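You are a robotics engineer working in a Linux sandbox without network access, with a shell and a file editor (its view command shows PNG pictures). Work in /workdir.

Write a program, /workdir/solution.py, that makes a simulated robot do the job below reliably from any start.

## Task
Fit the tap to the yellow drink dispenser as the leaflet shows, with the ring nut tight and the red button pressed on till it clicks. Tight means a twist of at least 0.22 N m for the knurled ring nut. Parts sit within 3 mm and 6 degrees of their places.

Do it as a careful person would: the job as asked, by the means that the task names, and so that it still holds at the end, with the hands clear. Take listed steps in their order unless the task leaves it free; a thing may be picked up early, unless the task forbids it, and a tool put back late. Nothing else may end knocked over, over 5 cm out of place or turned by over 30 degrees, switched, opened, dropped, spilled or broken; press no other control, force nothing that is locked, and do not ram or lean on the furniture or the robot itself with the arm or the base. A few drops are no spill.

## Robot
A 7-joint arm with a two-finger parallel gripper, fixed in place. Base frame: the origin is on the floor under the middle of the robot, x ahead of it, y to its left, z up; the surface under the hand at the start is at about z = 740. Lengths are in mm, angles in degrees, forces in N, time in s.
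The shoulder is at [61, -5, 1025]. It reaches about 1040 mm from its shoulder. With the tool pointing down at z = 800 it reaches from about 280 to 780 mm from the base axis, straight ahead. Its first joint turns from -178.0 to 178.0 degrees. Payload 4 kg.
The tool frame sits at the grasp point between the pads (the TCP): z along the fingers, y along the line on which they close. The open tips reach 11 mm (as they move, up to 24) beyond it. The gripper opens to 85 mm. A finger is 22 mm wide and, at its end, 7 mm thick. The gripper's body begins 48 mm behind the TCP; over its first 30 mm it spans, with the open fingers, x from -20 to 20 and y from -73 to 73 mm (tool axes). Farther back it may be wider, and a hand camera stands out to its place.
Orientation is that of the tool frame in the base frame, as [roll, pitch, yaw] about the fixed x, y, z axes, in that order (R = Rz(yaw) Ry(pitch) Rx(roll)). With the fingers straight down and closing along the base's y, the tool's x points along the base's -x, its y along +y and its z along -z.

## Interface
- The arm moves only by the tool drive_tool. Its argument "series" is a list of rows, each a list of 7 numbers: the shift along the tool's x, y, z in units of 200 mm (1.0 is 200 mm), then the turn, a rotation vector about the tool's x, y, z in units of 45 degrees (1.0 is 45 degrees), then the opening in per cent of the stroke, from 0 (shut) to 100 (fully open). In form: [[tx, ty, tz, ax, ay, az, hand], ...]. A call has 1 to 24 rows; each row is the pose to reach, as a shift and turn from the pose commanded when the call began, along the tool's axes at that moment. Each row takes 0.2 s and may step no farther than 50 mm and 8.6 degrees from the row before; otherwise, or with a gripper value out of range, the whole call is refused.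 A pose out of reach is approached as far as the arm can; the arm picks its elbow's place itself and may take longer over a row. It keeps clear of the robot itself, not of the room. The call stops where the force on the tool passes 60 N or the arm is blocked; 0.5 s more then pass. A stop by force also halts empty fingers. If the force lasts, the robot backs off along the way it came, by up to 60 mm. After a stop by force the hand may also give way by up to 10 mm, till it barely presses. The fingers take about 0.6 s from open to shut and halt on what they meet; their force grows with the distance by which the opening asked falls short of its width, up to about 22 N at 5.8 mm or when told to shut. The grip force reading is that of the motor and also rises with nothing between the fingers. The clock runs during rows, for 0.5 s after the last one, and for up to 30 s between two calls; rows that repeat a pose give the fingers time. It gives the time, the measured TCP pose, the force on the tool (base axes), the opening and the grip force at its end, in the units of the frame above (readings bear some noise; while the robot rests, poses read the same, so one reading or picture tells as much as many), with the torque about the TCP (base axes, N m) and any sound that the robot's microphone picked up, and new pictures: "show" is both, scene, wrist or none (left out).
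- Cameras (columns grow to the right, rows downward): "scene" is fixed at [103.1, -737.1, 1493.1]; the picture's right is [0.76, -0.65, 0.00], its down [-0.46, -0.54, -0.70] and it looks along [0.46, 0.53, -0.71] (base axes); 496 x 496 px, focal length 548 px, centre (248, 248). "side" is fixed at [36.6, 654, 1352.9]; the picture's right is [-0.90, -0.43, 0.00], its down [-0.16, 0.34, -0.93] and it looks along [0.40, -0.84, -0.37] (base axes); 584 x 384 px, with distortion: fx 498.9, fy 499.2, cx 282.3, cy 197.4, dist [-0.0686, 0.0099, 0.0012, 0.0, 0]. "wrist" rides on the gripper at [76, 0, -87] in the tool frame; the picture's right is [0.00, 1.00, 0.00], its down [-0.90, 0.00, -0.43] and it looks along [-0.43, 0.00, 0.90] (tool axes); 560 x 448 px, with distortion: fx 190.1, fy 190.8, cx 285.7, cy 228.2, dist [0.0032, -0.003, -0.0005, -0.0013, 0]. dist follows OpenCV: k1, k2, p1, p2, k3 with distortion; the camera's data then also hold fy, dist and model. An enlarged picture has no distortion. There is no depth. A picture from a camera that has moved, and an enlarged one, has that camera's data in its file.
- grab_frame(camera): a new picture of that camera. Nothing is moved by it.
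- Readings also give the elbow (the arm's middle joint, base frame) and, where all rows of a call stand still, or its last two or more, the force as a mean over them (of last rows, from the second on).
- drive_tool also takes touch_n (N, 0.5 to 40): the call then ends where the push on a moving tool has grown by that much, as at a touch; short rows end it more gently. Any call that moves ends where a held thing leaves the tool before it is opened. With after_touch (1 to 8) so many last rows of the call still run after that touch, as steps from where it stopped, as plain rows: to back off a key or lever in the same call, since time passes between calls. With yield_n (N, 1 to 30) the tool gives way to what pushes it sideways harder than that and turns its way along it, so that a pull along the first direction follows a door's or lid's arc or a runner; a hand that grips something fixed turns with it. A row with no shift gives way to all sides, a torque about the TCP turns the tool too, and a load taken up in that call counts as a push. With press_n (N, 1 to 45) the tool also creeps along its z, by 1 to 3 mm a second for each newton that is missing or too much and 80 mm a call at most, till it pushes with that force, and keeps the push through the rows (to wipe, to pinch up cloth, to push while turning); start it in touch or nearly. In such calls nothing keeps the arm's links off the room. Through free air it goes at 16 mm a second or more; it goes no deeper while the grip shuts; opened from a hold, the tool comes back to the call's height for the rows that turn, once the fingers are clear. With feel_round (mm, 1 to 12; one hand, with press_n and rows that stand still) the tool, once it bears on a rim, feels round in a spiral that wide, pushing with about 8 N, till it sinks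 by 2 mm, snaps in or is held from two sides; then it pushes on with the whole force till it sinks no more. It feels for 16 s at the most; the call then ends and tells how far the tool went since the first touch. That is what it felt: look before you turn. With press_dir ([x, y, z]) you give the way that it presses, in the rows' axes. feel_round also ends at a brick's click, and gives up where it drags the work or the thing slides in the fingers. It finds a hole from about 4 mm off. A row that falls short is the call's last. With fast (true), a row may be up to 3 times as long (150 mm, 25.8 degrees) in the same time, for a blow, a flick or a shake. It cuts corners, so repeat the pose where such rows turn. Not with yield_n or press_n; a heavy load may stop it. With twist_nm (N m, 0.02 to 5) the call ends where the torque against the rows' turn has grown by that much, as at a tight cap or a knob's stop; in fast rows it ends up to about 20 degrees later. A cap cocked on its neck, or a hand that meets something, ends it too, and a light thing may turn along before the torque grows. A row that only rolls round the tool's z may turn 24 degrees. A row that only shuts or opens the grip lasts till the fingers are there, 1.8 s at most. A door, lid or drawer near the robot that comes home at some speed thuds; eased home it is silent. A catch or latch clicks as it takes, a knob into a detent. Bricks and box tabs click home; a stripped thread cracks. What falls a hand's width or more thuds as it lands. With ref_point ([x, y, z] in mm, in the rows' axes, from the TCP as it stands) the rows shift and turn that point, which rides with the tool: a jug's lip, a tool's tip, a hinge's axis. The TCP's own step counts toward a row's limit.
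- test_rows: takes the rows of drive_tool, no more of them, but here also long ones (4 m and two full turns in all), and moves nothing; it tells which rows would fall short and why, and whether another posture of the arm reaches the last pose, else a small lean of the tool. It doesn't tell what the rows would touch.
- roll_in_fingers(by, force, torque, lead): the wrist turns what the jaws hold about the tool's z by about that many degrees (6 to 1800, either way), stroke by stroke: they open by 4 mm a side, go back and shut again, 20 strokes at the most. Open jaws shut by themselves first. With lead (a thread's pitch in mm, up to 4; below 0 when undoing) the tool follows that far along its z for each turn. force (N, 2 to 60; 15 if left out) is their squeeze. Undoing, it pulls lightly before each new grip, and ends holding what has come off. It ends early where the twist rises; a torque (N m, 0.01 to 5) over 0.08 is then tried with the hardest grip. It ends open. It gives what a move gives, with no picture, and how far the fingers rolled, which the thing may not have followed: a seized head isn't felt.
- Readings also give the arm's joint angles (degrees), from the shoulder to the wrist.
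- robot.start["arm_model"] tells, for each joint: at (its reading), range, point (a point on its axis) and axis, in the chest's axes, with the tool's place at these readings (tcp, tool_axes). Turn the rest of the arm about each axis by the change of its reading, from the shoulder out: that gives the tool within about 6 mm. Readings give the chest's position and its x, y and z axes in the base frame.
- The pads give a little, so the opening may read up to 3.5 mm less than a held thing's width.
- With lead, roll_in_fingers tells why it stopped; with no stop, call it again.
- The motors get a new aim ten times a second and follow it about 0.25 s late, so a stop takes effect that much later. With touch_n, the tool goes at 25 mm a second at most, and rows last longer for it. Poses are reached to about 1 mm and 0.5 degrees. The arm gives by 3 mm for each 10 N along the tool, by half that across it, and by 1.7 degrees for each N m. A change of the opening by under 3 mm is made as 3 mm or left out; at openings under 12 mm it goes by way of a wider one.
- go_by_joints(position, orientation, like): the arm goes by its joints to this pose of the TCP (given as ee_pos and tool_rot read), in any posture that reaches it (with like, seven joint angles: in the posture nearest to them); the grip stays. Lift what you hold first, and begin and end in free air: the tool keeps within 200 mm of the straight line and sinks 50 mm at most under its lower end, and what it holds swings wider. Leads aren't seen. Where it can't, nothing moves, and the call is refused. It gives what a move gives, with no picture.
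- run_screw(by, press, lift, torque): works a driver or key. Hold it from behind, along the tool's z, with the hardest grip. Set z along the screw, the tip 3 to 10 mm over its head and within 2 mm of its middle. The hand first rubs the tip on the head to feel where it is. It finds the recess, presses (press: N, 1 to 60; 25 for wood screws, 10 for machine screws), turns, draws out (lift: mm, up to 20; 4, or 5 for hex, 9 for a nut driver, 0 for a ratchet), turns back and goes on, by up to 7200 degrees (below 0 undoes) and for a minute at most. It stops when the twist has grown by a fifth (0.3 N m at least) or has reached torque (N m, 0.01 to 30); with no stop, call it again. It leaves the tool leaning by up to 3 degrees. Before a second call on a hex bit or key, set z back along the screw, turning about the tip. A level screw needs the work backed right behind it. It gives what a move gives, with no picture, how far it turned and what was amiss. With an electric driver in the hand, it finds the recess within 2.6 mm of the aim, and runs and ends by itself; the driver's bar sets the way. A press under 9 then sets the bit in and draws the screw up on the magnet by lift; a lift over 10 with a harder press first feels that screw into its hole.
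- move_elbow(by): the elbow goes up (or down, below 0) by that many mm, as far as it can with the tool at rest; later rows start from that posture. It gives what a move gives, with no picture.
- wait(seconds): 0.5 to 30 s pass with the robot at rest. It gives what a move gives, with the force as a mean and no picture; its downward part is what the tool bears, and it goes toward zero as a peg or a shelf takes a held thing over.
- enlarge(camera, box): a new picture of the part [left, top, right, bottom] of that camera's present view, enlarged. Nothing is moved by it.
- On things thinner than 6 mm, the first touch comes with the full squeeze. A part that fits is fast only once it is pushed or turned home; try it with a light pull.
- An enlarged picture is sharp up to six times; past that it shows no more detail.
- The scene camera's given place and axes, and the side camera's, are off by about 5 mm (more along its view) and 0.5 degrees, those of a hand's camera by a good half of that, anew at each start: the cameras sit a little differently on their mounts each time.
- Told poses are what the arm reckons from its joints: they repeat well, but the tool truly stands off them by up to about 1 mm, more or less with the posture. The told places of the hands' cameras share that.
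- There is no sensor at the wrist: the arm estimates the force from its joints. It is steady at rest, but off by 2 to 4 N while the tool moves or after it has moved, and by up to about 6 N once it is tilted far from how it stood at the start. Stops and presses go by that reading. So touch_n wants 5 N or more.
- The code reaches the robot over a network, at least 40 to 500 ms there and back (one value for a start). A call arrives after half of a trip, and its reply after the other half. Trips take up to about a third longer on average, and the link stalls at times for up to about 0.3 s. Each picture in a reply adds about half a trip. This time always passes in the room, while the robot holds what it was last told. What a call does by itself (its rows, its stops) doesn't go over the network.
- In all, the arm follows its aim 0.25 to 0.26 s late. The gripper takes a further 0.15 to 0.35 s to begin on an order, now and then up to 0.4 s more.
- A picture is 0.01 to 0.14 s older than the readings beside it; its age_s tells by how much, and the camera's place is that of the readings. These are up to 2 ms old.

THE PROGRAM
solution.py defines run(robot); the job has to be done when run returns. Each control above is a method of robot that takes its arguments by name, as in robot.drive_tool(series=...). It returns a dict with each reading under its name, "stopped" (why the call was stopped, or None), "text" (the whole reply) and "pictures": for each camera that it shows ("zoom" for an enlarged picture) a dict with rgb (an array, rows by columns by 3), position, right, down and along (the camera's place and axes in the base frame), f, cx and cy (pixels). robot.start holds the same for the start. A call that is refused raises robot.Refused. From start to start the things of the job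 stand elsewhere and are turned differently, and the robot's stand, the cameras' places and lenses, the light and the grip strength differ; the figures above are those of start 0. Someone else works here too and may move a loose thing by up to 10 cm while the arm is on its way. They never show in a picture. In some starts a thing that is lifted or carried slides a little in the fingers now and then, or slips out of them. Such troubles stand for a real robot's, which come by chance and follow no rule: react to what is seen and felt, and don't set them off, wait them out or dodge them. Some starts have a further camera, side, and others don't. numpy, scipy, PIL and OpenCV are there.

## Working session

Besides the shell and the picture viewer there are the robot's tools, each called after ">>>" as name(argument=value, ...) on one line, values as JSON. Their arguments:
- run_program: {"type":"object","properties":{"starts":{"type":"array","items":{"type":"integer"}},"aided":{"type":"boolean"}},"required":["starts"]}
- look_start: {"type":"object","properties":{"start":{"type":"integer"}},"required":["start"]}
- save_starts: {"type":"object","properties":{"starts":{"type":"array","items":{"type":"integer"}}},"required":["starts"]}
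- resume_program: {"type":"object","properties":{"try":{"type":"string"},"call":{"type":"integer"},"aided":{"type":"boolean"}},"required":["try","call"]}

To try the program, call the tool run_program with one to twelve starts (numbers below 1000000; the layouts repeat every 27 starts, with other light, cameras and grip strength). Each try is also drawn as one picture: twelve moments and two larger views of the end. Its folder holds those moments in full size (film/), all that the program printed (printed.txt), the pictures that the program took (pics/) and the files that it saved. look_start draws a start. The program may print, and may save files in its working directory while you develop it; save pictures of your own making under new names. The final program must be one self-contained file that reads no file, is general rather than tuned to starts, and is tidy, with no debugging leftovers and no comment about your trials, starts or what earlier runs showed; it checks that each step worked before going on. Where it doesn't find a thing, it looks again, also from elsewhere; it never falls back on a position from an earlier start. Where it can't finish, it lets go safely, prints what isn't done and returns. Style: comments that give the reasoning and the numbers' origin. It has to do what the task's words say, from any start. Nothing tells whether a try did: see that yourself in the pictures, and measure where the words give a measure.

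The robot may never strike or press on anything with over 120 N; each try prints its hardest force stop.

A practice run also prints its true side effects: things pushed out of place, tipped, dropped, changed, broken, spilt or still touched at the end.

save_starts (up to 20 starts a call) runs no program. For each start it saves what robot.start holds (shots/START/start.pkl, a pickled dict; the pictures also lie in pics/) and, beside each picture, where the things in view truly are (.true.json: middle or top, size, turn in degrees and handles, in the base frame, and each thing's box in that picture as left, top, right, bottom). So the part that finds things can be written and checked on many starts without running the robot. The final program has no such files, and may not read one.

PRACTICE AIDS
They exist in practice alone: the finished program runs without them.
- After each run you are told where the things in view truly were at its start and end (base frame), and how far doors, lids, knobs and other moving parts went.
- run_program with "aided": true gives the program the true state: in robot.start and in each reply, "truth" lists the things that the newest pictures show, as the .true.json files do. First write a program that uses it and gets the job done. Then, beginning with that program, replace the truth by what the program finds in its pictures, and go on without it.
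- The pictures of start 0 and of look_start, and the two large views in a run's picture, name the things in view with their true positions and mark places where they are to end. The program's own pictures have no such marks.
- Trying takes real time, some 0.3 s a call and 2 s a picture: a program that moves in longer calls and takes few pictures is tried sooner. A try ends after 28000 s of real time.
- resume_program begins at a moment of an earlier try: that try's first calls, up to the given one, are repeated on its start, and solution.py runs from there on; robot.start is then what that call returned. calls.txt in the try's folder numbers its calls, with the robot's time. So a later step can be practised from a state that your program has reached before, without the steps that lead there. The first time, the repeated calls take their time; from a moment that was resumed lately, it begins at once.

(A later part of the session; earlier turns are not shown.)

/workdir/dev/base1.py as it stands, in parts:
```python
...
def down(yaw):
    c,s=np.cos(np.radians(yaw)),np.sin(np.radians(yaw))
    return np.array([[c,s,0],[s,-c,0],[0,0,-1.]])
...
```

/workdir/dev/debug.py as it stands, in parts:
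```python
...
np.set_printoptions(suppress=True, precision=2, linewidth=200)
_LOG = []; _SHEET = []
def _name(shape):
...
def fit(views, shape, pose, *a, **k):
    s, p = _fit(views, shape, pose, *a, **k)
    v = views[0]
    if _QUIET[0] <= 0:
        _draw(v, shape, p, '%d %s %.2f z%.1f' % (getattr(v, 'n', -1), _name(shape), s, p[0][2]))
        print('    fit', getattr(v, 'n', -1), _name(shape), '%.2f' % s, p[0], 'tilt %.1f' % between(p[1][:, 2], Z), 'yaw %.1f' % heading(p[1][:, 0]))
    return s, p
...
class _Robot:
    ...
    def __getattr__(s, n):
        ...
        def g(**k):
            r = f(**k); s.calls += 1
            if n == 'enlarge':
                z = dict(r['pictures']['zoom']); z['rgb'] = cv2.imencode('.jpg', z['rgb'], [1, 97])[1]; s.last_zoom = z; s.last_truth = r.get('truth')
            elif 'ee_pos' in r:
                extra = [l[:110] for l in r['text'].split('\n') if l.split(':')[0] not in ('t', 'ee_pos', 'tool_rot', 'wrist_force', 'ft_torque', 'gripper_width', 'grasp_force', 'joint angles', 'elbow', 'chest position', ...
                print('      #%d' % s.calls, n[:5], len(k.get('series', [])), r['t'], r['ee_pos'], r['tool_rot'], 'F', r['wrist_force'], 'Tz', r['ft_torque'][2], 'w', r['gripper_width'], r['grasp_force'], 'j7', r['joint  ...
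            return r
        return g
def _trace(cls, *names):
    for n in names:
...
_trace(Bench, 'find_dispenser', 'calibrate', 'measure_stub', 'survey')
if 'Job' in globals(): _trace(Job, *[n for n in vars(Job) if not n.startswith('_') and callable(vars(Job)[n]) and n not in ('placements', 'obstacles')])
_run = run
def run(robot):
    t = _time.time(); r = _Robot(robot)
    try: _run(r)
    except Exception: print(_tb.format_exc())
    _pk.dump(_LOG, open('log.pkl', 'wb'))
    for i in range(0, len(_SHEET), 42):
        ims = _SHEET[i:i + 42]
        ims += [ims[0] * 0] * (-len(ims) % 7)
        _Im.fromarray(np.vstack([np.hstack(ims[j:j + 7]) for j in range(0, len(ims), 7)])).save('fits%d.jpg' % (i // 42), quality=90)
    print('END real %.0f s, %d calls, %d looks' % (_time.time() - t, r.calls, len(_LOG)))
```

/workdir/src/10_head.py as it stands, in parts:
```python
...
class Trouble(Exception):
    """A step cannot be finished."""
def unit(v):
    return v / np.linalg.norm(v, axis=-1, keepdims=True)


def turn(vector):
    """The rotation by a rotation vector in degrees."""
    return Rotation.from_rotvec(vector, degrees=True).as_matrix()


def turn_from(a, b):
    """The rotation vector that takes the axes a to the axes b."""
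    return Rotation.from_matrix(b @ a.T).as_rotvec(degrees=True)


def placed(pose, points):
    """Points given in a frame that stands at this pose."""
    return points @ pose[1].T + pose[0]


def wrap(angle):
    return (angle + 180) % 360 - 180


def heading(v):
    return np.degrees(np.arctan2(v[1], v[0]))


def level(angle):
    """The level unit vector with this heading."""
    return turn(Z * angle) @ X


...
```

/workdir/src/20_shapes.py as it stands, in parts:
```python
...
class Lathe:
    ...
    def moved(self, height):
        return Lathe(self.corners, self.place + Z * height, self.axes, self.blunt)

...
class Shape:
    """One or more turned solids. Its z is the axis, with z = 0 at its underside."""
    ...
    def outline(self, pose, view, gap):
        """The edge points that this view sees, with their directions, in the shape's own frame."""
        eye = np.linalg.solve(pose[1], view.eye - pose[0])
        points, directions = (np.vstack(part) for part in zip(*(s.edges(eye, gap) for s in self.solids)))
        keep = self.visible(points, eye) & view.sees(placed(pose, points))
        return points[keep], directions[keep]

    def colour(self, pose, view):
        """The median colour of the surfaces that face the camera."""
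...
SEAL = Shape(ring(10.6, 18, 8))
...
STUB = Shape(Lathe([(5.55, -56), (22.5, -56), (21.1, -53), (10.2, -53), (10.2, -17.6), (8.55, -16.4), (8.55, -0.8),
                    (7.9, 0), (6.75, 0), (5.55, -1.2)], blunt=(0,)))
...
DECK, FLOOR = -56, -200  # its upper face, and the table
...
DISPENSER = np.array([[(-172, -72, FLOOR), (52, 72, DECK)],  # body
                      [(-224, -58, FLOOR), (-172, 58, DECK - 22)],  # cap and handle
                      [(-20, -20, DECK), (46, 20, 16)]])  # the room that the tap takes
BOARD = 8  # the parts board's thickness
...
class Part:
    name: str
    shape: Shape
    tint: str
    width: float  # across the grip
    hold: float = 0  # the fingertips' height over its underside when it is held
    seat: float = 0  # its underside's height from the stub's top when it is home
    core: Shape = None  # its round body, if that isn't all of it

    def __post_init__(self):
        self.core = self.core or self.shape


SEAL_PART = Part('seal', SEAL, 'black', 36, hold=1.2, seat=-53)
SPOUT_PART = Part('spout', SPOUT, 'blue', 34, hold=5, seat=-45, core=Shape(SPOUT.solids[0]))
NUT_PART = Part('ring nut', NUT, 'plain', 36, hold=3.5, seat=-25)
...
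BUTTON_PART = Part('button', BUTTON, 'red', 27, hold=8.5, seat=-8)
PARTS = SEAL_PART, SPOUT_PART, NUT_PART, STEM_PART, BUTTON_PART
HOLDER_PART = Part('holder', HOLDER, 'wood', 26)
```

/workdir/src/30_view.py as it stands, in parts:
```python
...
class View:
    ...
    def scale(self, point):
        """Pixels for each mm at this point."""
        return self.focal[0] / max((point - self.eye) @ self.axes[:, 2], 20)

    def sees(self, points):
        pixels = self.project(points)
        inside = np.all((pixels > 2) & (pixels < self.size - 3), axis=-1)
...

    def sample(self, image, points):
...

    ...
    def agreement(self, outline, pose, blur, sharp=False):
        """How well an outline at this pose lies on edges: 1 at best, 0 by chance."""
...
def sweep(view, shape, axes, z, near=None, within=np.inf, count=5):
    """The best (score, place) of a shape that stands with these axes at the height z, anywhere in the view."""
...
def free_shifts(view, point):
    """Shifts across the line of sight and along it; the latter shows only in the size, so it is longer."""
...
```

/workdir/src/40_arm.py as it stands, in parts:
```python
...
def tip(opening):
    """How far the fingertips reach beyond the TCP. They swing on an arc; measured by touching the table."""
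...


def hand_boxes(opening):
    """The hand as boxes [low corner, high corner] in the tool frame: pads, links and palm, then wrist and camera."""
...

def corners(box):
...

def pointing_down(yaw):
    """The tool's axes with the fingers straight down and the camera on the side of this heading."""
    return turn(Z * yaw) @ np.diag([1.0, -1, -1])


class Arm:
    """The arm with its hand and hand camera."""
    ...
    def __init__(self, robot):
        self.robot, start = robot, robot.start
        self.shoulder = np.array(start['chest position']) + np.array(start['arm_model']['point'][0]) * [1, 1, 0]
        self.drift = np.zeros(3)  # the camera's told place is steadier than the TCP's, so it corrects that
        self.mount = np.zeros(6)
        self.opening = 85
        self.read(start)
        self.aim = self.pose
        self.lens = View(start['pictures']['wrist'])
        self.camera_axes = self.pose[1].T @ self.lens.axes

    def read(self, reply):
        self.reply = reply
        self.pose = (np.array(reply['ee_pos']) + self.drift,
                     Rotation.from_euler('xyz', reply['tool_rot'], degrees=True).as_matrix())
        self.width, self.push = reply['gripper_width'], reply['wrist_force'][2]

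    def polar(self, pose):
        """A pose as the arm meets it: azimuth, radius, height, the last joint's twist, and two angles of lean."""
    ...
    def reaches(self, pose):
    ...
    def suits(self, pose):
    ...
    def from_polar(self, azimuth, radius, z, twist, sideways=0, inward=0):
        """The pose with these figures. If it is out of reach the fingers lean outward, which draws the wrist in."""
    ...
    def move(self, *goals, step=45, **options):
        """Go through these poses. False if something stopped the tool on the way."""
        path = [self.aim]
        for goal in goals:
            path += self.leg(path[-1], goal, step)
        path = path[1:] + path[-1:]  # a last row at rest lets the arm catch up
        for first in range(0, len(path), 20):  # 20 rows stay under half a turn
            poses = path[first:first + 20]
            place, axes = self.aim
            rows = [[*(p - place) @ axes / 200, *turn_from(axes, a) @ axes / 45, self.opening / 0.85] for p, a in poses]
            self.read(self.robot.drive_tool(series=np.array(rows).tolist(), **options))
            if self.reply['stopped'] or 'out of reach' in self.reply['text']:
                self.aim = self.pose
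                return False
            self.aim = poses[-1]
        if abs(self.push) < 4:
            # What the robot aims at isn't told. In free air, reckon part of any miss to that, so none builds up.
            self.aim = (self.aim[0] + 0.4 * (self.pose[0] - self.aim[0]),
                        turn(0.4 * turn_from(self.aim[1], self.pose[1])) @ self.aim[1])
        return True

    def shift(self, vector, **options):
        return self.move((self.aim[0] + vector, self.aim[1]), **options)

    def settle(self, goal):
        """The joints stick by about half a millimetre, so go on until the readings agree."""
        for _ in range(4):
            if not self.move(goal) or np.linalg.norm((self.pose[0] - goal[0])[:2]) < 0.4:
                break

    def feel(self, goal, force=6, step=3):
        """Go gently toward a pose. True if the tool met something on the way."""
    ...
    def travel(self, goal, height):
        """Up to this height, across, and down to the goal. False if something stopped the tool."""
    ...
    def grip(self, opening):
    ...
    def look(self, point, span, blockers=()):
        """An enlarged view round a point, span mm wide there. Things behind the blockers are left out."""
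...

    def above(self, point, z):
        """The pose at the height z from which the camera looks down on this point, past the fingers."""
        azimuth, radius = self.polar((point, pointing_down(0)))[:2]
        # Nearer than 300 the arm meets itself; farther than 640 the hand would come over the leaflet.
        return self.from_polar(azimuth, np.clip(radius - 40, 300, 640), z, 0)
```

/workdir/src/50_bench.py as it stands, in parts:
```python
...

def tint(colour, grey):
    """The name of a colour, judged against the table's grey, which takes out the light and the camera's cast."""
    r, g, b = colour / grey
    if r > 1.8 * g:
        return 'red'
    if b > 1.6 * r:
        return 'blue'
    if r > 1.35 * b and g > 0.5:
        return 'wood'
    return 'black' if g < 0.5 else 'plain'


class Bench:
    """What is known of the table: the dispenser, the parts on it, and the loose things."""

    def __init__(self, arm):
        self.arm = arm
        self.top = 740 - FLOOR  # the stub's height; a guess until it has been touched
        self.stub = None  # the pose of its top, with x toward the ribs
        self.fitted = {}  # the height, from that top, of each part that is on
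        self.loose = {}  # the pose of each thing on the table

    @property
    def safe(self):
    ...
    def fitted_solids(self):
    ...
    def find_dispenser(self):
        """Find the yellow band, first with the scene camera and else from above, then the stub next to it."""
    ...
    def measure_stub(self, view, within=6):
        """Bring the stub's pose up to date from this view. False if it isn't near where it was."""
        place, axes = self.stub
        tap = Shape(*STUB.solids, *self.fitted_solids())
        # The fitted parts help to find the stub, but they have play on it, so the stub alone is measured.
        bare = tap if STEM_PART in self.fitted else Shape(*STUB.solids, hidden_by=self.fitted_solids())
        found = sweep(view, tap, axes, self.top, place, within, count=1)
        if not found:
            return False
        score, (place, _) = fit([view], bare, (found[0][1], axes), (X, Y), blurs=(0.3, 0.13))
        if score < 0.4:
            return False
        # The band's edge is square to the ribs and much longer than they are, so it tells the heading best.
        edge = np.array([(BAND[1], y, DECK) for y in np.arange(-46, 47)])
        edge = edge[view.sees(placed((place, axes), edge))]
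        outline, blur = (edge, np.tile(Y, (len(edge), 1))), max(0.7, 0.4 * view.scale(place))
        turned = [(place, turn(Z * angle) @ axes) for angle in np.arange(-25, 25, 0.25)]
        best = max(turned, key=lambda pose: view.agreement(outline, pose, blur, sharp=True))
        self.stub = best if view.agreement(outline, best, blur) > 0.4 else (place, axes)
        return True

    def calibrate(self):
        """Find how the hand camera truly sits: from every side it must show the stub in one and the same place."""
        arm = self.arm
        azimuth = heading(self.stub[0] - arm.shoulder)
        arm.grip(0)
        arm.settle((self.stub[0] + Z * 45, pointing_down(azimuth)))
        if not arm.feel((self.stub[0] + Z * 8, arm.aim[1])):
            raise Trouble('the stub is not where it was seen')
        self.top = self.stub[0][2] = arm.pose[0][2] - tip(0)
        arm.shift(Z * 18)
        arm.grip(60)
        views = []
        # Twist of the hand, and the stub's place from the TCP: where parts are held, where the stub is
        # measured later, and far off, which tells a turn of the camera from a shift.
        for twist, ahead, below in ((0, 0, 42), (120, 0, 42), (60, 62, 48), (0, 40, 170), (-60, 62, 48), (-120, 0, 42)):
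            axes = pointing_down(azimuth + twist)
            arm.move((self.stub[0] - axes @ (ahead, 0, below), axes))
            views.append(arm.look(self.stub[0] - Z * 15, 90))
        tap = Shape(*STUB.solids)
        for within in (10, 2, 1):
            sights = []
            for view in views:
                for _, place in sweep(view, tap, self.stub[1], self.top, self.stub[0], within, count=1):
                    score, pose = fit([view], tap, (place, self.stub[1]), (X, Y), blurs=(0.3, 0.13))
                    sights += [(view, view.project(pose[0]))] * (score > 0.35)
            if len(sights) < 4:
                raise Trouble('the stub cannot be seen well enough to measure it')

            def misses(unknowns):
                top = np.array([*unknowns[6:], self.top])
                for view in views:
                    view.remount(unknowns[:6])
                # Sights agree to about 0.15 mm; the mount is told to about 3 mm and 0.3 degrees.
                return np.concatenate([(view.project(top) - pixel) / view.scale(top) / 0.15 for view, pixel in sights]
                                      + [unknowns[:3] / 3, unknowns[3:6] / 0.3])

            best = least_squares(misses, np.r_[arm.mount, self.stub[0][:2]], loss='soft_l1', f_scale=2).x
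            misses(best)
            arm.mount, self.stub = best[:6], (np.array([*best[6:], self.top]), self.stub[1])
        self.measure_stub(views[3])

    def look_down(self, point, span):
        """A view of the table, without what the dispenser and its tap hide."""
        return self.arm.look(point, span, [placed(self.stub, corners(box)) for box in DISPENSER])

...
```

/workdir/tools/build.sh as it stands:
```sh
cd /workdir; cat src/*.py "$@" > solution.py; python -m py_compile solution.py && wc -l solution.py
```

View /tmp/m.png

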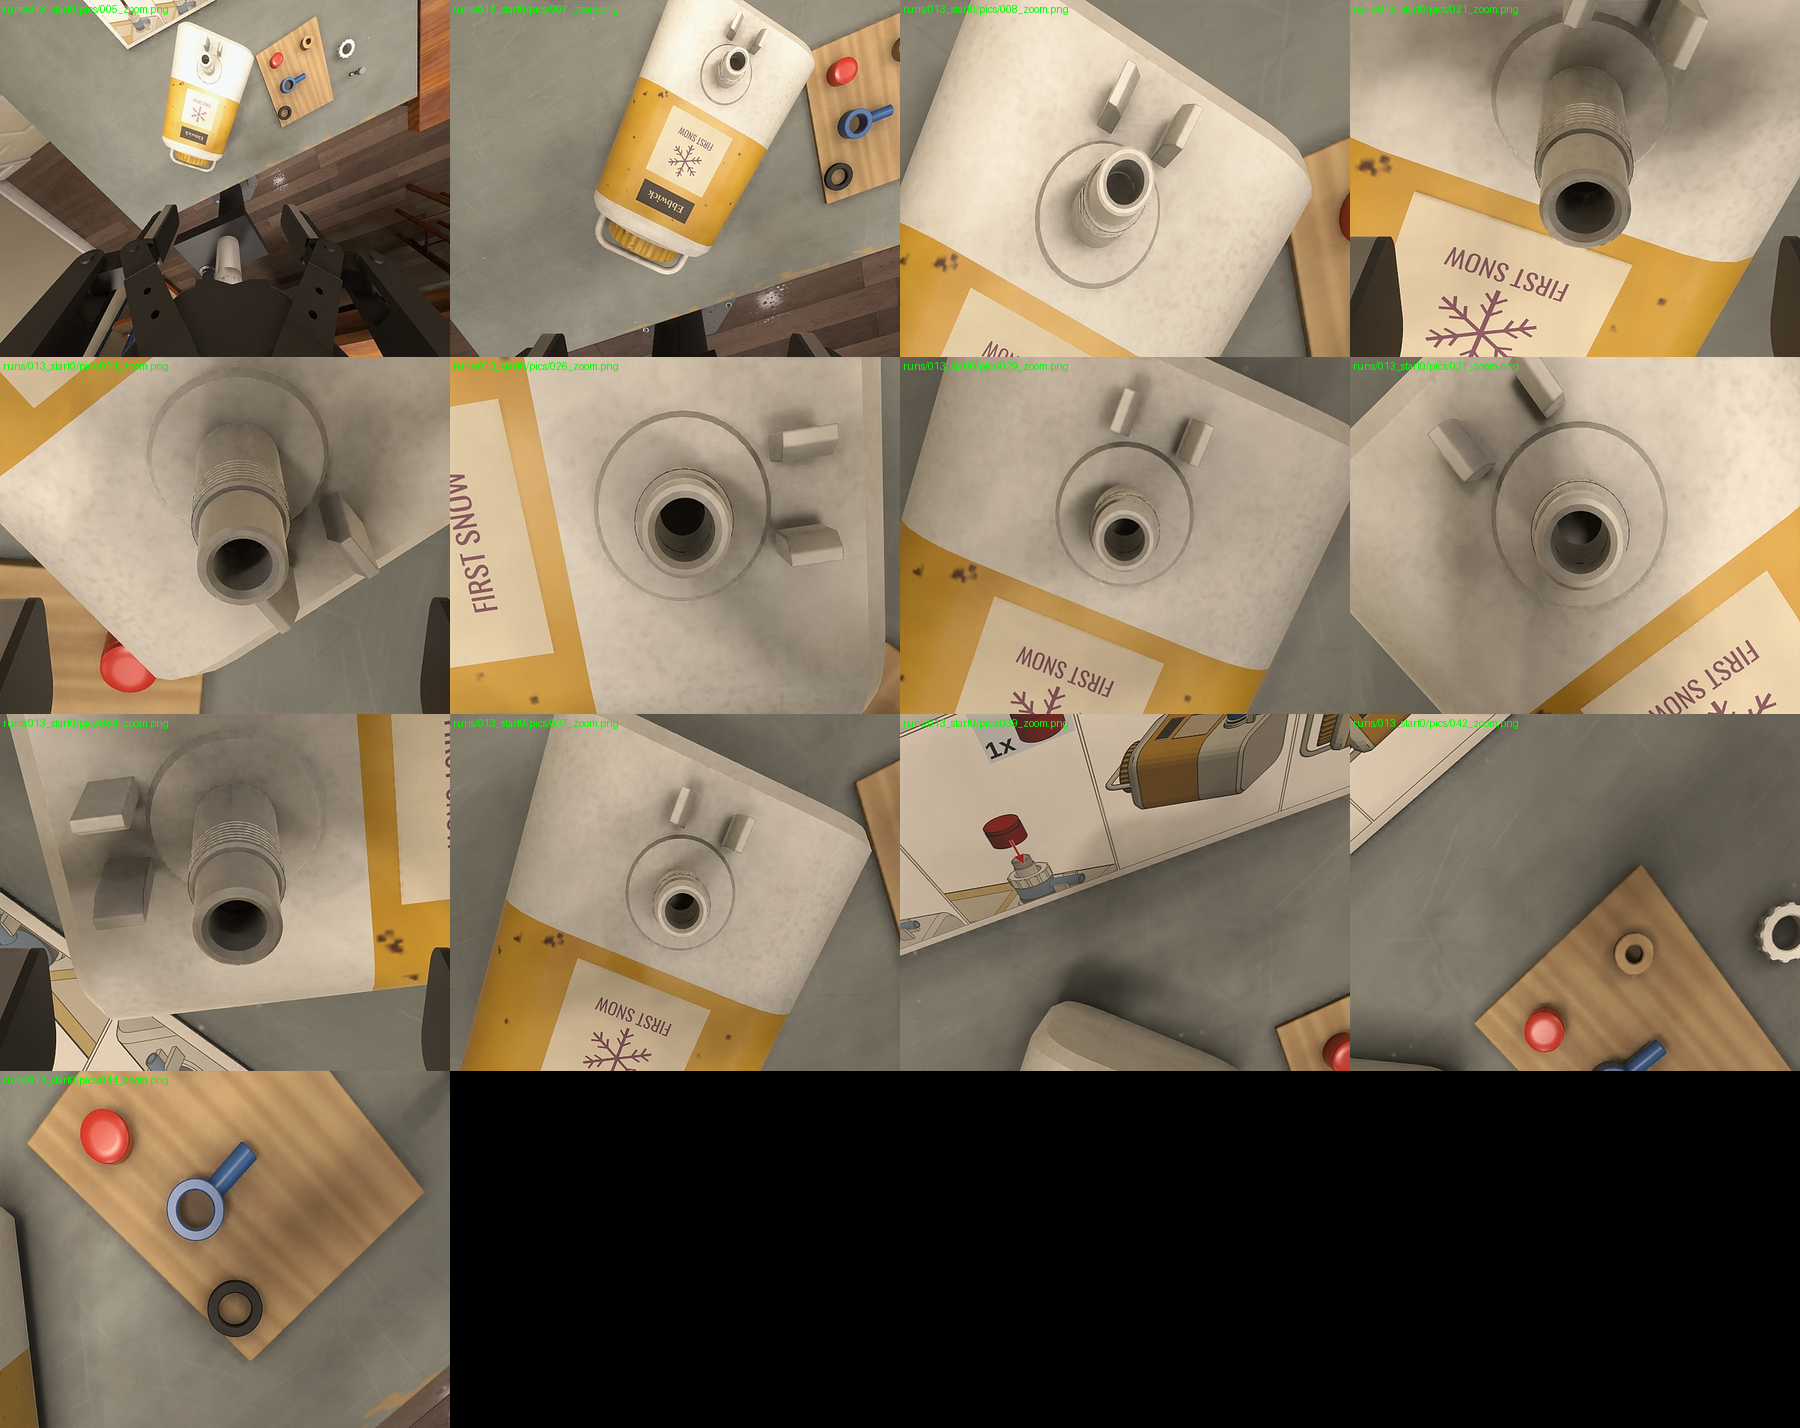

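```bash
cd /workdir; python - <<'E'
p='/workdir/src/20_shapes.py'; s=open(p).read()
s=s.replace('''                      [(-20, -20, DECK), (46, 20, 16)]])  # the room that the tap takes''','''                      [(23, 8, DECK), (35, 14, -32)], [(23, -14, DECK), (35, -8, -32)]])  # ribs''')
s=s.replace("""    seat: float = 0  # its underside's height from the stub's top when it is home
""","""    seat: float = 0  # its underside's height from the stub's top when it is home
    squeeze: float = 0  # the opening that is asked to hold it
""")
s=s.replace("SEAL_PART = Part('seal', SEAL, 'black', 36, hold=1.2, seat=-53)","""# The seal is held lightly: a full grip flattens it to 25 mm, and then it won't pass the thread.
SEAL_PART = Part('seal', SEAL, 'black', 36, hold=1.2, seat=-53, squeeze=31.5)""")
open(p,'w').write(s)

p='/workdir/src/40_arm.py'; s=open(p).read()
a=s.index("        if abs(self.push) < 4:"); b=s.index("    def shift(self")
s=s[:a]+"        return True\n\n"+s[b:]
s=s.replace('''            if not self.move(goal) or np.linalg.norm((self.pose[0] - goal[0])[:2]) < 0.4:
                break
''','''            if not self.move(goal):
                break
            # What the robot aims at isn't told, so part of each miss is put down to that.
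            miss, tilt = self.pose[0] - goal[0], turn_from(goal[1], self.pose[1])
            self.aim = goal[0] + 0.5 * miss, turn(0.5 * tilt) @ goal[1]
            if np.linalg.norm(miss[:2]) < 0.4 and abs(miss[2]) < 0.8:
                break
''')
s=s.replace("""        self.width, self.push = reply['gripper_width'], reply['wrist_force'][2]
""","""        self.width = reply['gripper_width']
        self.clicked |= any(line.startswith('heard') and ('snap' in line or 'click' in line)
                            for line in reply['text'].splitlines())
""")
s=s.replace("        self.opening = 85\n","        self.opening, self.clicked = 85, False\n")
s=s.replace('''def pointing_down(yaw):''','''def box_skin(box):
    """Points about 8 mm apart on a box's faces."""
    points = np.stack(np.meshgrid(*(np.linspace(a, b, int((b - a) / 8) + 2) for a, b in box.T)), -1).reshape(-1, 3)
    return points[np.any((points == box[0]) | (points == box[1]), axis=1)]


def clearance(pose, opening, points):
    """How far the hand stays from these points; below 0 if it would meet them."""
    local = (points - pose[0]) @ pose[1]
    gaps = np.array([np.maximum(low - local, local - high) for low, high in hand_boxes(opening)])
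    return (np.linalg.norm(np.maximum(gaps, 0), axis=2) + np.minimum(gaps.max(2), 0)).min(initial=100)


def pointing_down(yaw):''')
a=s.index("    def above(self")
s=s[:a]+'''    def above(self, point, z, twist=0, back=40):
        """A pose at the height z for a look at this point, which lies back mm ahead of the TCP, on the camera's side."""
        axes = pointing_down(heading(point - self.shoulder) + twist)
        azimuth, radius, _, twist = self.polar((point - back * axes[:, 0], axes))[:4]
        # Nearer than 300 the arm meets itself; farther than 640 the hand would come over the leaflet.
        return self.from_polar(azimuth, np.clip(radius, 300, 640), z, twist)


'''
open(p,'w').write(s)
p='/workdir/src/10_head.py'; s=open(p).read()
s=s.replace('''def wrap(angle):''','''def joined(frame, pose):
    """A pose given in a frame, as seen from outside that frame."""
    return placed(frame, pose[0]), frame[1] @ pose[1]


def inverse(pose):
    return -pose[0] @ pose[1], pose[1].T


def raised(pose, height):
    return pose[0] + Z * height, pose[1]


def wrap(angle):''')
open(p,'w').write(s)

p='/workdir/src/50_bench.py'; s=open(p).read()
a=s.index("def tint("); b=s.index("class Bench:")
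s=s[:a]+s[b:]
s=s.replace("""        self.loose = {}  # the pose of each thing on the table
""","""        self.loose = {}  # the pose of each thing on the table
        self.white = np.ones(3)  # what the hand camera makes of white
""")
a=s.index("    def calibrate(self):"); b=s.index("        views = []")
s=s[:a]+'''    def calibrate(self):
        """Find how the hand camera truly sits: from every side it must show the stub in one and the same place.

        False if it doesn't, as when the dispenser is moved meanwhile."""
        arm = self.arm
        azimuth = heading(self.stub[0] - arm.shoulder)
        arm.opening = 60
        arm.move((self.stub[0] + Z * 45, pointing_down(azimuth)))
        if not self.measure_stub(arm.look(self.stub[0] - Z * 15, 110), within=10):
            return False
        # Pictures can't tell a low camera from a high stub, so the shut fingers feel its height.
        arm.grip(0)
        touched = arm.feel((self.stub[0] + Z * 10, arm.aim[1]))
        top = arm.pose[0][2] - tip(0)
        arm.move((self.stub[0] + Z * 42, arm.aim[1]))
        arm.grip(60)
        if not touched:
            return False
        self.top = self.stub[0][2] = top
'''+s[b:]
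s=s.replace("""                raise Trouble('the stub cannot be seen well enough to measure it')
""","""                return False
""")
s=s.replace("""            misses(best)
            arm.mount, self.stub = best[:6], (np.array([*best[6:], self.top]), self.stub[1])
        self.measure_stub(views[3])
""","""            worst = np.abs(misses(best)).max()
            self.stub = np.array([*best[6:], self.top]), self.stub[1]
        if len(sights) < 5 or worst > 6:
            return False
        arm.mount = best[:6]
        deck = np.array([(x, y, DECK) for x in range(-24, 40, 4) for y in (-36, -30, 30, 36)])
        colours = np.vstack([view.sample(view.rgb, placed(self.stub, deck)) for view in views])
        colours = colours[colours.max(1) <= min(245, np.median(colours.max(1)))]  # glare has no colour
        self.white = np.median(colours / colours[:, 1:2], axis=0) if len(colours) else self.white
        return True
""")
a=s.index("    def look_down(self")
s=s[:a]+'''    def tap_points(self):
        return placed(self.stub, Shape(*STUB.solids, *self.fitted_solids()).points)

    def obstacles(self, floor, but=None):
        """Points on all that is known to stand higher than floor."""
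        points = np.vstack([placed(self.stub, box_skin(box)) for box in DISPENSER] + [self.tap_points()[::4]]
                           + [placed(pose, part.shape.points[::4]) for part, pose in self.loose.items() if part is not but])
        return points[points[:, 2] > floor]

    def look_down(self, point, span):
        """A view of the table, without what the dispenser and its tap hide."""
        return self.arm.look(point, span, [placed(self.stub, corners(box)) for box in DISPENSER] + [self.tap_points()])

    def tint(self, colour, view):
        """The name of a colour. The exposure changes from view to view, so darkness is judged within the view."""
        r, g, b = colour / self.white
        if r > 1.6 * g:
            return 'red'
        if b > 1.45 * r:
            return 'blue'
        if g < 0.55 * np.median(view.rgb[..., 1][view.free > 0]):
            return 'black'
        return 'wood' if r > 1.25 * b else 'plain'

    def spot(self, view, part, near=None, within=np.inf):
        """The pose of a part that stands on the table or the board in this view, or None."""
        levels = self.top + FLOOR + np.array([0, BOARD])
        found = []
        for score, place in sweep(view, part.core, np.eye(3), levels.mean(), near, within, count=4):
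            pose = place, np.eye(3)
            if score < 0.4 or self.tint(part.core.colour(pose, view), view) != part.tint:
                continue
            turns = []
            if part.core is not part.shape:
                poses = [(place, turn(Z * yaw)) for yaw in range(0, 360, 5)]
                blur = 0.8 * view.scale(place)
                pose = max(poses, key=lambda p: view.agreement(part.shape.outline(p, view, 2.5), p, blur))
                turns = [Z * 2]
            if view.sees(placed(pose, part.shape.points)).mean() < 0.85:
                continue
            ray = place + part.core.middle - view.eye
            found += [fit([view], part.shape, (place + ray * (z - place[2]) / ray[2], pose[1]), (X, Y), turns)
                      for z in levels]
        score, pose = max(found, key=lambda f: f[0], default=(0, None))
        return pose if score > 0.55 else None

    def take_stock(self, view):
        """Note the loose things that this view shows, and forget those that have gone from it."""
        for part in (*PARTS, HOLDER_PART):
            if part in self.fitted:
                continue
            pose = self.spot(view, part)
            if pose:
                self.loose[part] = pose
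            elif part in self.loose and view.sees(placed(self.loose[part], part.shape.points)).all():
                del self.loose[part]

    def look_over(self, point):
        """Take stock round this point. The view is aslant, since from straight above the lamp glares on the parts
        and the stem is a mere disc, and it is from the side away from the dispenser, which would hide things."""
        arm = self.arm
        side = np.sign(wrap(heading(point - arm.shoulder) - heading(placed(self.stub, -85 * X) - arm.shoulder))) or 1
        arm.opening = 85
        arm.travel(arm.above(point, self.safe + 12, 90 * side, back=-70), self.safe)
        self.take_stock(self.look_down(point, 340))

    def survey(self, wanted, near):
        """Look over the table, outward from a point, until these parts have been seen."""
        arm = self.arm
        azimuth = heading(self.stub[0] - arm.shoulder)
        spots = [arm.shoulder * [1, 1, 0] + radius * level(azimuth + np.degrees(along / radius)) + Z * (self.top + FLOOR)
                 for radius in (450, 680) for along in range(-570, 571, 190)]
        while spots and any(part not in self.loose for part in wanted):
            middle = np.mean([near] + [pose[0] for pose in self.loose.values()], axis=0)
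            self.look_over(spots.pop(np.argmin([np.linalg.norm(spot - middle) for spot in spots])))


'''
open(p,'w').write(s)
E
cat > src/60_job.py <<'E'
# ---------------------------------------------------------------------------------------------------- the job

class Job:
    HOVER = 55  # the fingertips stay this far over their goal for the last look; the stem stands 48 high at most

    def __init__(self, robot):
        self.arm = Arm(robot)
        self.bench = Bench(self.arm)
        self.held = None  # the pose, in the tool frame, of the part in the fingers

    def get_ready(self):
        for _ in range(4):
            self.bench.find_dispenser()
            if self.bench.calibrate():
                return self.bench.survey(PARTS, self.bench.stub[0])
        raise Trouble('the stub cannot be measured')

    # Taking a part

    def grasp_pose(self, part, pose, yaw, lean):
        """The tool's pose that holds a standing part, leaning about the line on which the fingers close."""
        axes = pointing_down(yaw) @ turn(Y * lean)
        hold = max(part.hold, 1.2 + 11 * abs(np.sin(np.radians(lean))))  # a leaning finger's corner is lower
        return pose[0] + Z * hold - axes[:, 2] * tip(part.width), axes

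    def choose_grasp(self, part, pose, extra=()):
        """The (yaw, lean) that keeps best clear of the neighbours and from which the part can also be fitted."""
        arm = self.arm
        points = np.vstack([self.bench.obstacles(pose[0][2] + 2, but=part), *extra])
        points = points[np.linalg.norm((points - pose[0])[:, :2], axis=1) < 220]
        if part is SPOUT_PART:  # across the nozzle, give or take 24 degrees
            nozzle = heading(pose[1][:, 0])
            yaws = [(nozzle + side + off, abs(off) / 4) for side in (0, 180) for off in range(-24, 25, 8)]
        else:
            yaws = [(yaw, 0) for yaw in range(0, 360, 10)]
        options = []
        for yaw, cost in yaws:
            for lean in (0, 4, -4, 8, -8, 12, -12, 16, -16, 22, -22):
                grasp = self.grasp_pose(part, pose, yaw, lean)
                if not arm.suits(grasp) or not arm.reaches(raised(grasp, 20)):
                    continue
                gap = clearance(grasp, part.width + 12, points)
                if gap > 0.5:
                    # The leaflet stands beyond the parts, so the camera is best kept to one side.
                    outward = abs(abs(arm.polar(grasp)[3]) - 90)
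                    options.append((cost + abs(lean) + outward / 30 - 3 * min(gap, 10), yaw, lean, grasp))
        for _, yaw, lean, grasp in sorted(options, key=lambda option: option[0]):
            if self.placement(part, joined(inverse(grasp), pose)):
                return yaw, lean
        raise Trouble(f'the hand cannot get at the {part.name}')

    def board_points(self, view, pose):
        """Points on the board near a part that stands on the table, where a fingertip must not come down."""
        bench = self.bench
        z = bench.top + FLOOR + BOARD
        grid = np.array([(pose[0][0] + x, pose[0][1] + y, z) for x in range(-45, 46, 3) for y in range(-45, 46, 3)])
        grid = grid[view.sees(grid) & (z > pose[0][2] + 2)]
        r, g, b = (view.sample(cv2.blur(view.rgb, (5, 5)), grid) / bench.white).T
        return grid[(r > 1.3 * b) & (r < 1.6 * g)]

    def pick(self, part):
        """Take a part from the table. False if it has to be looked for or tried again."""
        arm, bench = self.arm, self.bench
        pose = bench.loose[part]
        way = self.choose_grasp(part, pose)
        for _ in range(3):
            hover = raised(self.grasp_pose(part, pose, *way), self.HOVER)
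            arm.opening = part.width + 12
            if np.linalg.norm(hover[0] - arm.aim[0]) > 12 or np.linalg.norm(turn_from(hover[1], arm.aim[1])) > 8:
                arm.travel((hover[0] * [1, 1, 0] + Z * bench.safe, hover[1]), bench.safe)
            if arm.feel(hover, force=9, step=8):
                return False
            # Things may have been moved while the hand was on its way: look round, then closely at the part.
            around = bench.look_down(pose[0], 260)
            bench.take_stock(around)
            seen = bench.spot(bench.look_down(placed(pose, part.shape.middle), 100), part, pose[0], 15)
            if not seen:
                return False
            pose = bench.loose[part] = seen
            before, way = way, self.choose_grasp(part, pose, [self.board_points(around, pose)])
            if abs(wrap(way[0] - before[0])) < 5 and way[1] == before[1]:
                break
        else:
            way = before
        grasp = self.grasp_pose(part, pose, *way)
        arm.settle(raised(grasp, part.shape.points[:, 2].max() - part.hold + 2))
        if arm.feel(grasp) and arm.pose[0][2] > grasp[0][2] + 2:
            arm.shift(Z * 30)
            return False
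        arm.grip(part.squeeze)
        if arm.reply['stopped']:  # rubber that gives can make the fingers halt early
            arm.grip(part.squeeze)
        self.held = joined(inverse(arm.pose), pose)
        self.held[0][1] = 0  # the fingers centre it
        del bench.loose[part]
        arm.shift(Z * 15, step=8)
        self.rise()
        return self.inspect(part)

    def rise(self):
        arm = self.arm
        for _ in range(3):
            if arm.aim[0][2] > self.bench.safe - 1 or arm.shift(Z * (self.bench.safe - arm.aim[0][2])):
                break

    def inspect(self, part):
        """Measure how the part sits in the fingers. False if it isn't there."""
        arm = self.arm
        found = []
        if abs(arm.width - part.width) < 7:
            view = arm.look(placed(joined(arm.pose, self.held), part.shape.middle), 90)
            place, axes = joined(arm.pose, self.held)
            across = arm.pose[1][:, 1]
            squash = np.eye(3) + np.outer(across, across) * (min(arm.width / part.width, 1) - 1 if part.squeeze else 0)
            # The pads let it slide along them and pitch between them; a spout can also roll like a wheel.
            turns = [across * 4] + [axes[:, 2] * 2] * (part.core is not part.shape)
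            for pitch in (0, 15, -15, 30, -30):
                pitched = squash @ turn(across * pitch) @ axes
                for _, start in sweep(view, part.shape, pitched, place[2], place, 8 if pitch == 0 else 20, count=1):
                    score, pose = fit([view], part.shape, (start, pitched), free_shifts(view, start), turns)
                    found.append((score, (pose[0], np.linalg.solve(squash, pose[1]))))
                if found and found[-1][0] > 0.6:
                    break
        score, pose = max(found, key=lambda f: f[0], default=(0, None))
        self.held = joined(inverse(arm.pose), pose) if score > 0.45 else None
        return self.held is not None

    # Fitting a part

    def placement(self, part, held, near=0):
        """The tool's pose that seats a part held in this way, with the twist nearest to near, or None."""
        arm, (top, axes) = self.arm, self.bench.stub
        ribs = np.vstack([placed((top, axes), box_skin(box)) for box in DISPENSER[2:]])
        # Only the spout has a way round.
        poses = [joined((top + Z * part.seat, turn(Z * spin) @ axes), inverse(held))
                 for spin in ([0] if part is SPOUT_PART else range(0, 360, 10))]
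        for pose in sorted(poses, key=lambda p: abs(arm.polar(p)[3] - near)):
            if (arm.suits(pose) and arm.reaches(raised(pose, self.entry(part) - part.seat + 5))
                    and clearance(pose, part.width + 8, ribs) > 1):
                return pose
        return None

    def entry(self, part):
        """The height from the stub's top at which a part's underside meets it, or the stem's head."""
        return 10 if part is BUTTON_PART else 0

    def place(self, part):
        """Bring the held part down on the stub till it rests. False if it is lost or won't go on."""
        arm, bench = self.arm, self.bench
        for _ in range(4):
            goal = self.placement(part, self.held)
            if not goal:
                return False
            lift = self.entry(part) - part.seat + 6
            # Stand off, so that the part doesn't hide the stub.
            aside = goal[0] + Z * (lift + 6) - 62 * unit(goal[1][:, 0] * [1, 1, 0]), goal[1]
            arrived = arm.travel(aside, bench.safe)
            if not self.inspect(part):
                return False
            if not arrived:
                continue
            view = arm.look(bench.stub[0] - Z * 20, 130, [placed(joined(arm.pose, self.held), part.shape.points)])
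            if not bench.measure_stub(view):
                self.rise()
                bench.find_dispenser()
                continue
            goal = self.placement(part, self.held, arm.polar(goal)[3])
            if not goal:
                return False
            arm.settle(raised(goal, lift))
            if not self.inspect(part):
                return False
            goal = self.placement(part, self.held, arm.polar(goal)[3])
            if not goal:
                return False
            arm.settle(raised(goal, lift - 3))
            arm.feel(raised(goal, -2))
            # The nut stops where its thread begins, 4 mm up, and the button 1 mm up.
            if arm.pose[0][2] < goal[0][2] + (6.5 if part is NUT_PART else 3):
                return True
            arm.move(raised(goal, lift), step=10)
        return False

    def let_go(self, part):
        self.arm.grip(part.width + 8)
        self.held = None

    def seated(self, part, height):
        """Back off and see whether the part is on the stub at this height."""
        arm, bench = self.arm, self.bench
        arm.move((arm.aim[0] * [1, 1, 0] + Z * (bench.top + 55), arm.aim[1]), step=15)
        arm.grip(70)
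        view = arm.look(bench.stub[0] - Z * 20, 130)
        others = bench.fitted_solids() + list(STUB.solids)
        bench.fitted[part] = height
        if bench.measure_stub(view):
            shape = Shape(*part.shape.solids, hidden_by=[solid.moved(-height) for solid in others])
            score, (place, _) = fit([view], shape, raised(bench.stub, height), [Z * 2], blurs=(1.0, 0.5, 0.25))
            if score > 0.35 and abs(place[2] - bench.top - height) < 2.2:
                return True
        del bench.fitted[part]
        return False

    def tighten(self):
        """Screw the nut down, stroke by stroke. True once it has taken well over 0.22 N m."""
        arm, bench = self.arm, self.bench
        for stroke in range(8):
            azimuth = heading(bench.stub[0] - arm.shoulder)
            arm.opening = 48
            arm.move((bench.stub[0] + Z * 3.5, pointing_down(azimuth + 145)))
            bench.measure_stub(arm.look(bench.stub[0] - Z * 20, 130))
            arm.settle((bench.stub[0] + Z * 3.5, pointing_down(azimuth + 145)))
            arm.grip(0)
            middle = bench.stub[0] - Z * 2.5
            twist, torques, strained = 145, [0], 0
            arm.move((middle, pointing_down(azimuth + twist)))
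            while twist > -145:
                step = 4 if max(torques[-1], np.mean(torques[-3:])) > 0.17 else 16
                twist -= step
                arm.move((middle, pointing_down(azimuth + twist)))
                torques.append(arm.reply['ft_torque'][2])
                strained = strained + step if np.mean(torques[-4:]) > 0.22 else 0
                if np.mean(torques[-4:]) > 0.38 or strained > 32:
                    arm.move((middle + Z * 5, pointing_down(azimuth + twist + 1)))
                    arm.grip(48)
                    return True
            arm.shift(Z * 5)
            arm.grip(48)
        return False

    def press_button(self):
        arm = self.arm
        arm.clicked = False
        arm.feel(raised(arm.aim, -16), force=13, step=1.5)
        arm.move(raised(arm.pose, 0))

    def fit_part(self, part):
        arm, bench = self.arm, self.bench
        last = bench.stub[0]
        for _ in range(6):
            if part not in bench.loose:
                bench.survey([part], last)
                if part not in bench.loose:
                    raise Trouble(f'the {part.name} is not to be seen')
            last = bench.loose[part][0]
            if not self.pick(part):
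                self.rise()
                bench.loose.pop(part, None)
                bench.look_over(last)
                continue
            if not self.place(part):
                raise Trouble('place failed')
            if part is BUTTON_PART:
                self.press_button()
            self.let_go(part)
            if part is NUT_PART:
                self.seated(part, -21)
                bench.fitted[part] = -23
                self.tighten()
                del bench.fitted[part]
            if self.seated(part, part.seat):
                return
            raise Trouble('not seated')
        raise Trouble(f'the {part.name} will not go on')


def run(robot):
    job = Job(robot)
    job.get_ready()
    for part in PARTS:
        job.fit_part(part)
    job.rise()
    print('done', job.arm.clicked)
E
python - <<'E'
p='/workdir/dev/debug.py'; s=open(p).read()
s=s.replace("n not in ('placements', 'obstacles')","n not in ('placement', 'entry', 'grasp_pose', 'board_points', 'rise')")
s=s.replace("""                return r
            return g
        if hasattr""","""                elif n == 'inspect': print('  <', n, r, *([self.held[0], 'axis', self.held[1][:, 2].round(3), 'x', self.held[1][:, 0]] if r else []))
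                elif n == 'survey': print('  <', {p.name: q[0].round(1).tolist() for p, q in self.loose.items()})
                else: print('  <', n, r)
                return r
            return g
        if hasattr""")
s=s.replace("_run = run\n","""_tint = Bench.tint
def _tint2(self, colour, view):
    t = _tint(self, colour, view); print('    tint', view.n, t, (colour / self.white).round(), np.median(view.rgb[..., 1][view.free > 0])); return t
Bench.tint = _tint2
_run = run
""")
s=s.replace("    print('END real","    print(*_ERR, 'END real").replace("except Exception: print(_tb.format_exc())","except Exception as e: print(_tb.format_exc()); _ERR.append(repr(e))").replace("_LOG = [];","_LOG = []; _ERR = [];")
# keep the tool's reply short: the detail goes to a file
s=s.replace("_LOG = []; _ERR = [];","import builtins as _bi\n_F = open('trace.txt', 'w')\ndef print(*a): _bi.print(*a, file=_F); _F.flush()\n_LOG = []; _ERR = [];")
s=s.replace("    print(*_ERR, 'END real","    _bi.print(*_ERR, 'END real")
open(p,'w').write(s)
E
sh tools/build.sh dev/debug.py
```

```text
1124 solution.py
```

>>> run_program(starts=[0], aided=true)

```text
start 0: the program ran to its end; ended at 185 s after 83 calls; force stops 0; side effects: none; picture: runs/014_start0/film.png
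truly, at the start (base frame, mm): drink dispenser middle [531.0, -186.0, 840.0], turned -47.0 degrees; tap seal middle [434.0, -384.0, 752.0], turned 113.0 degrees; tap spout middle [493.0, -424.0, 758.0], turned -90.0 degrees; valve stem middle [438.0, -569.0, 760.0], turned -109.0 degrees; knurled ring nut middle [496.0, -561.0, 747.0], turned 153.0 degrees; tap button middle [555.0, -402.0, 759.0], turned -90.0 degrees
truly, at the end (base frame, mm): drink dispenser middle [531.0, -186.0, 840.0], turned -47.0 degrees; tap seal middle [588.0, -248.0, 891.0], turned 48.0 degrees; tap spout middle [493.0, -424.0, 758.0], turned -90.0 degrees; valve stem middle [438.0, -569.0, 760.0], turned -109.0 degrees; knurled ring nut middle [496.0, -561.0, 747.0], turned 153.0 degrees; tap button middle [555.0, -402.0, 759.0], turned -90.0 degrees; dispenser leaflet middle [819.0, -319.0, 873.0], turned -97.0 degrees; tap parts board middle [495.0, -440.0, 752.0], turned -90.0 degrees
Trouble('not seated') END real 75 s, 83 calls, 31 looks
```

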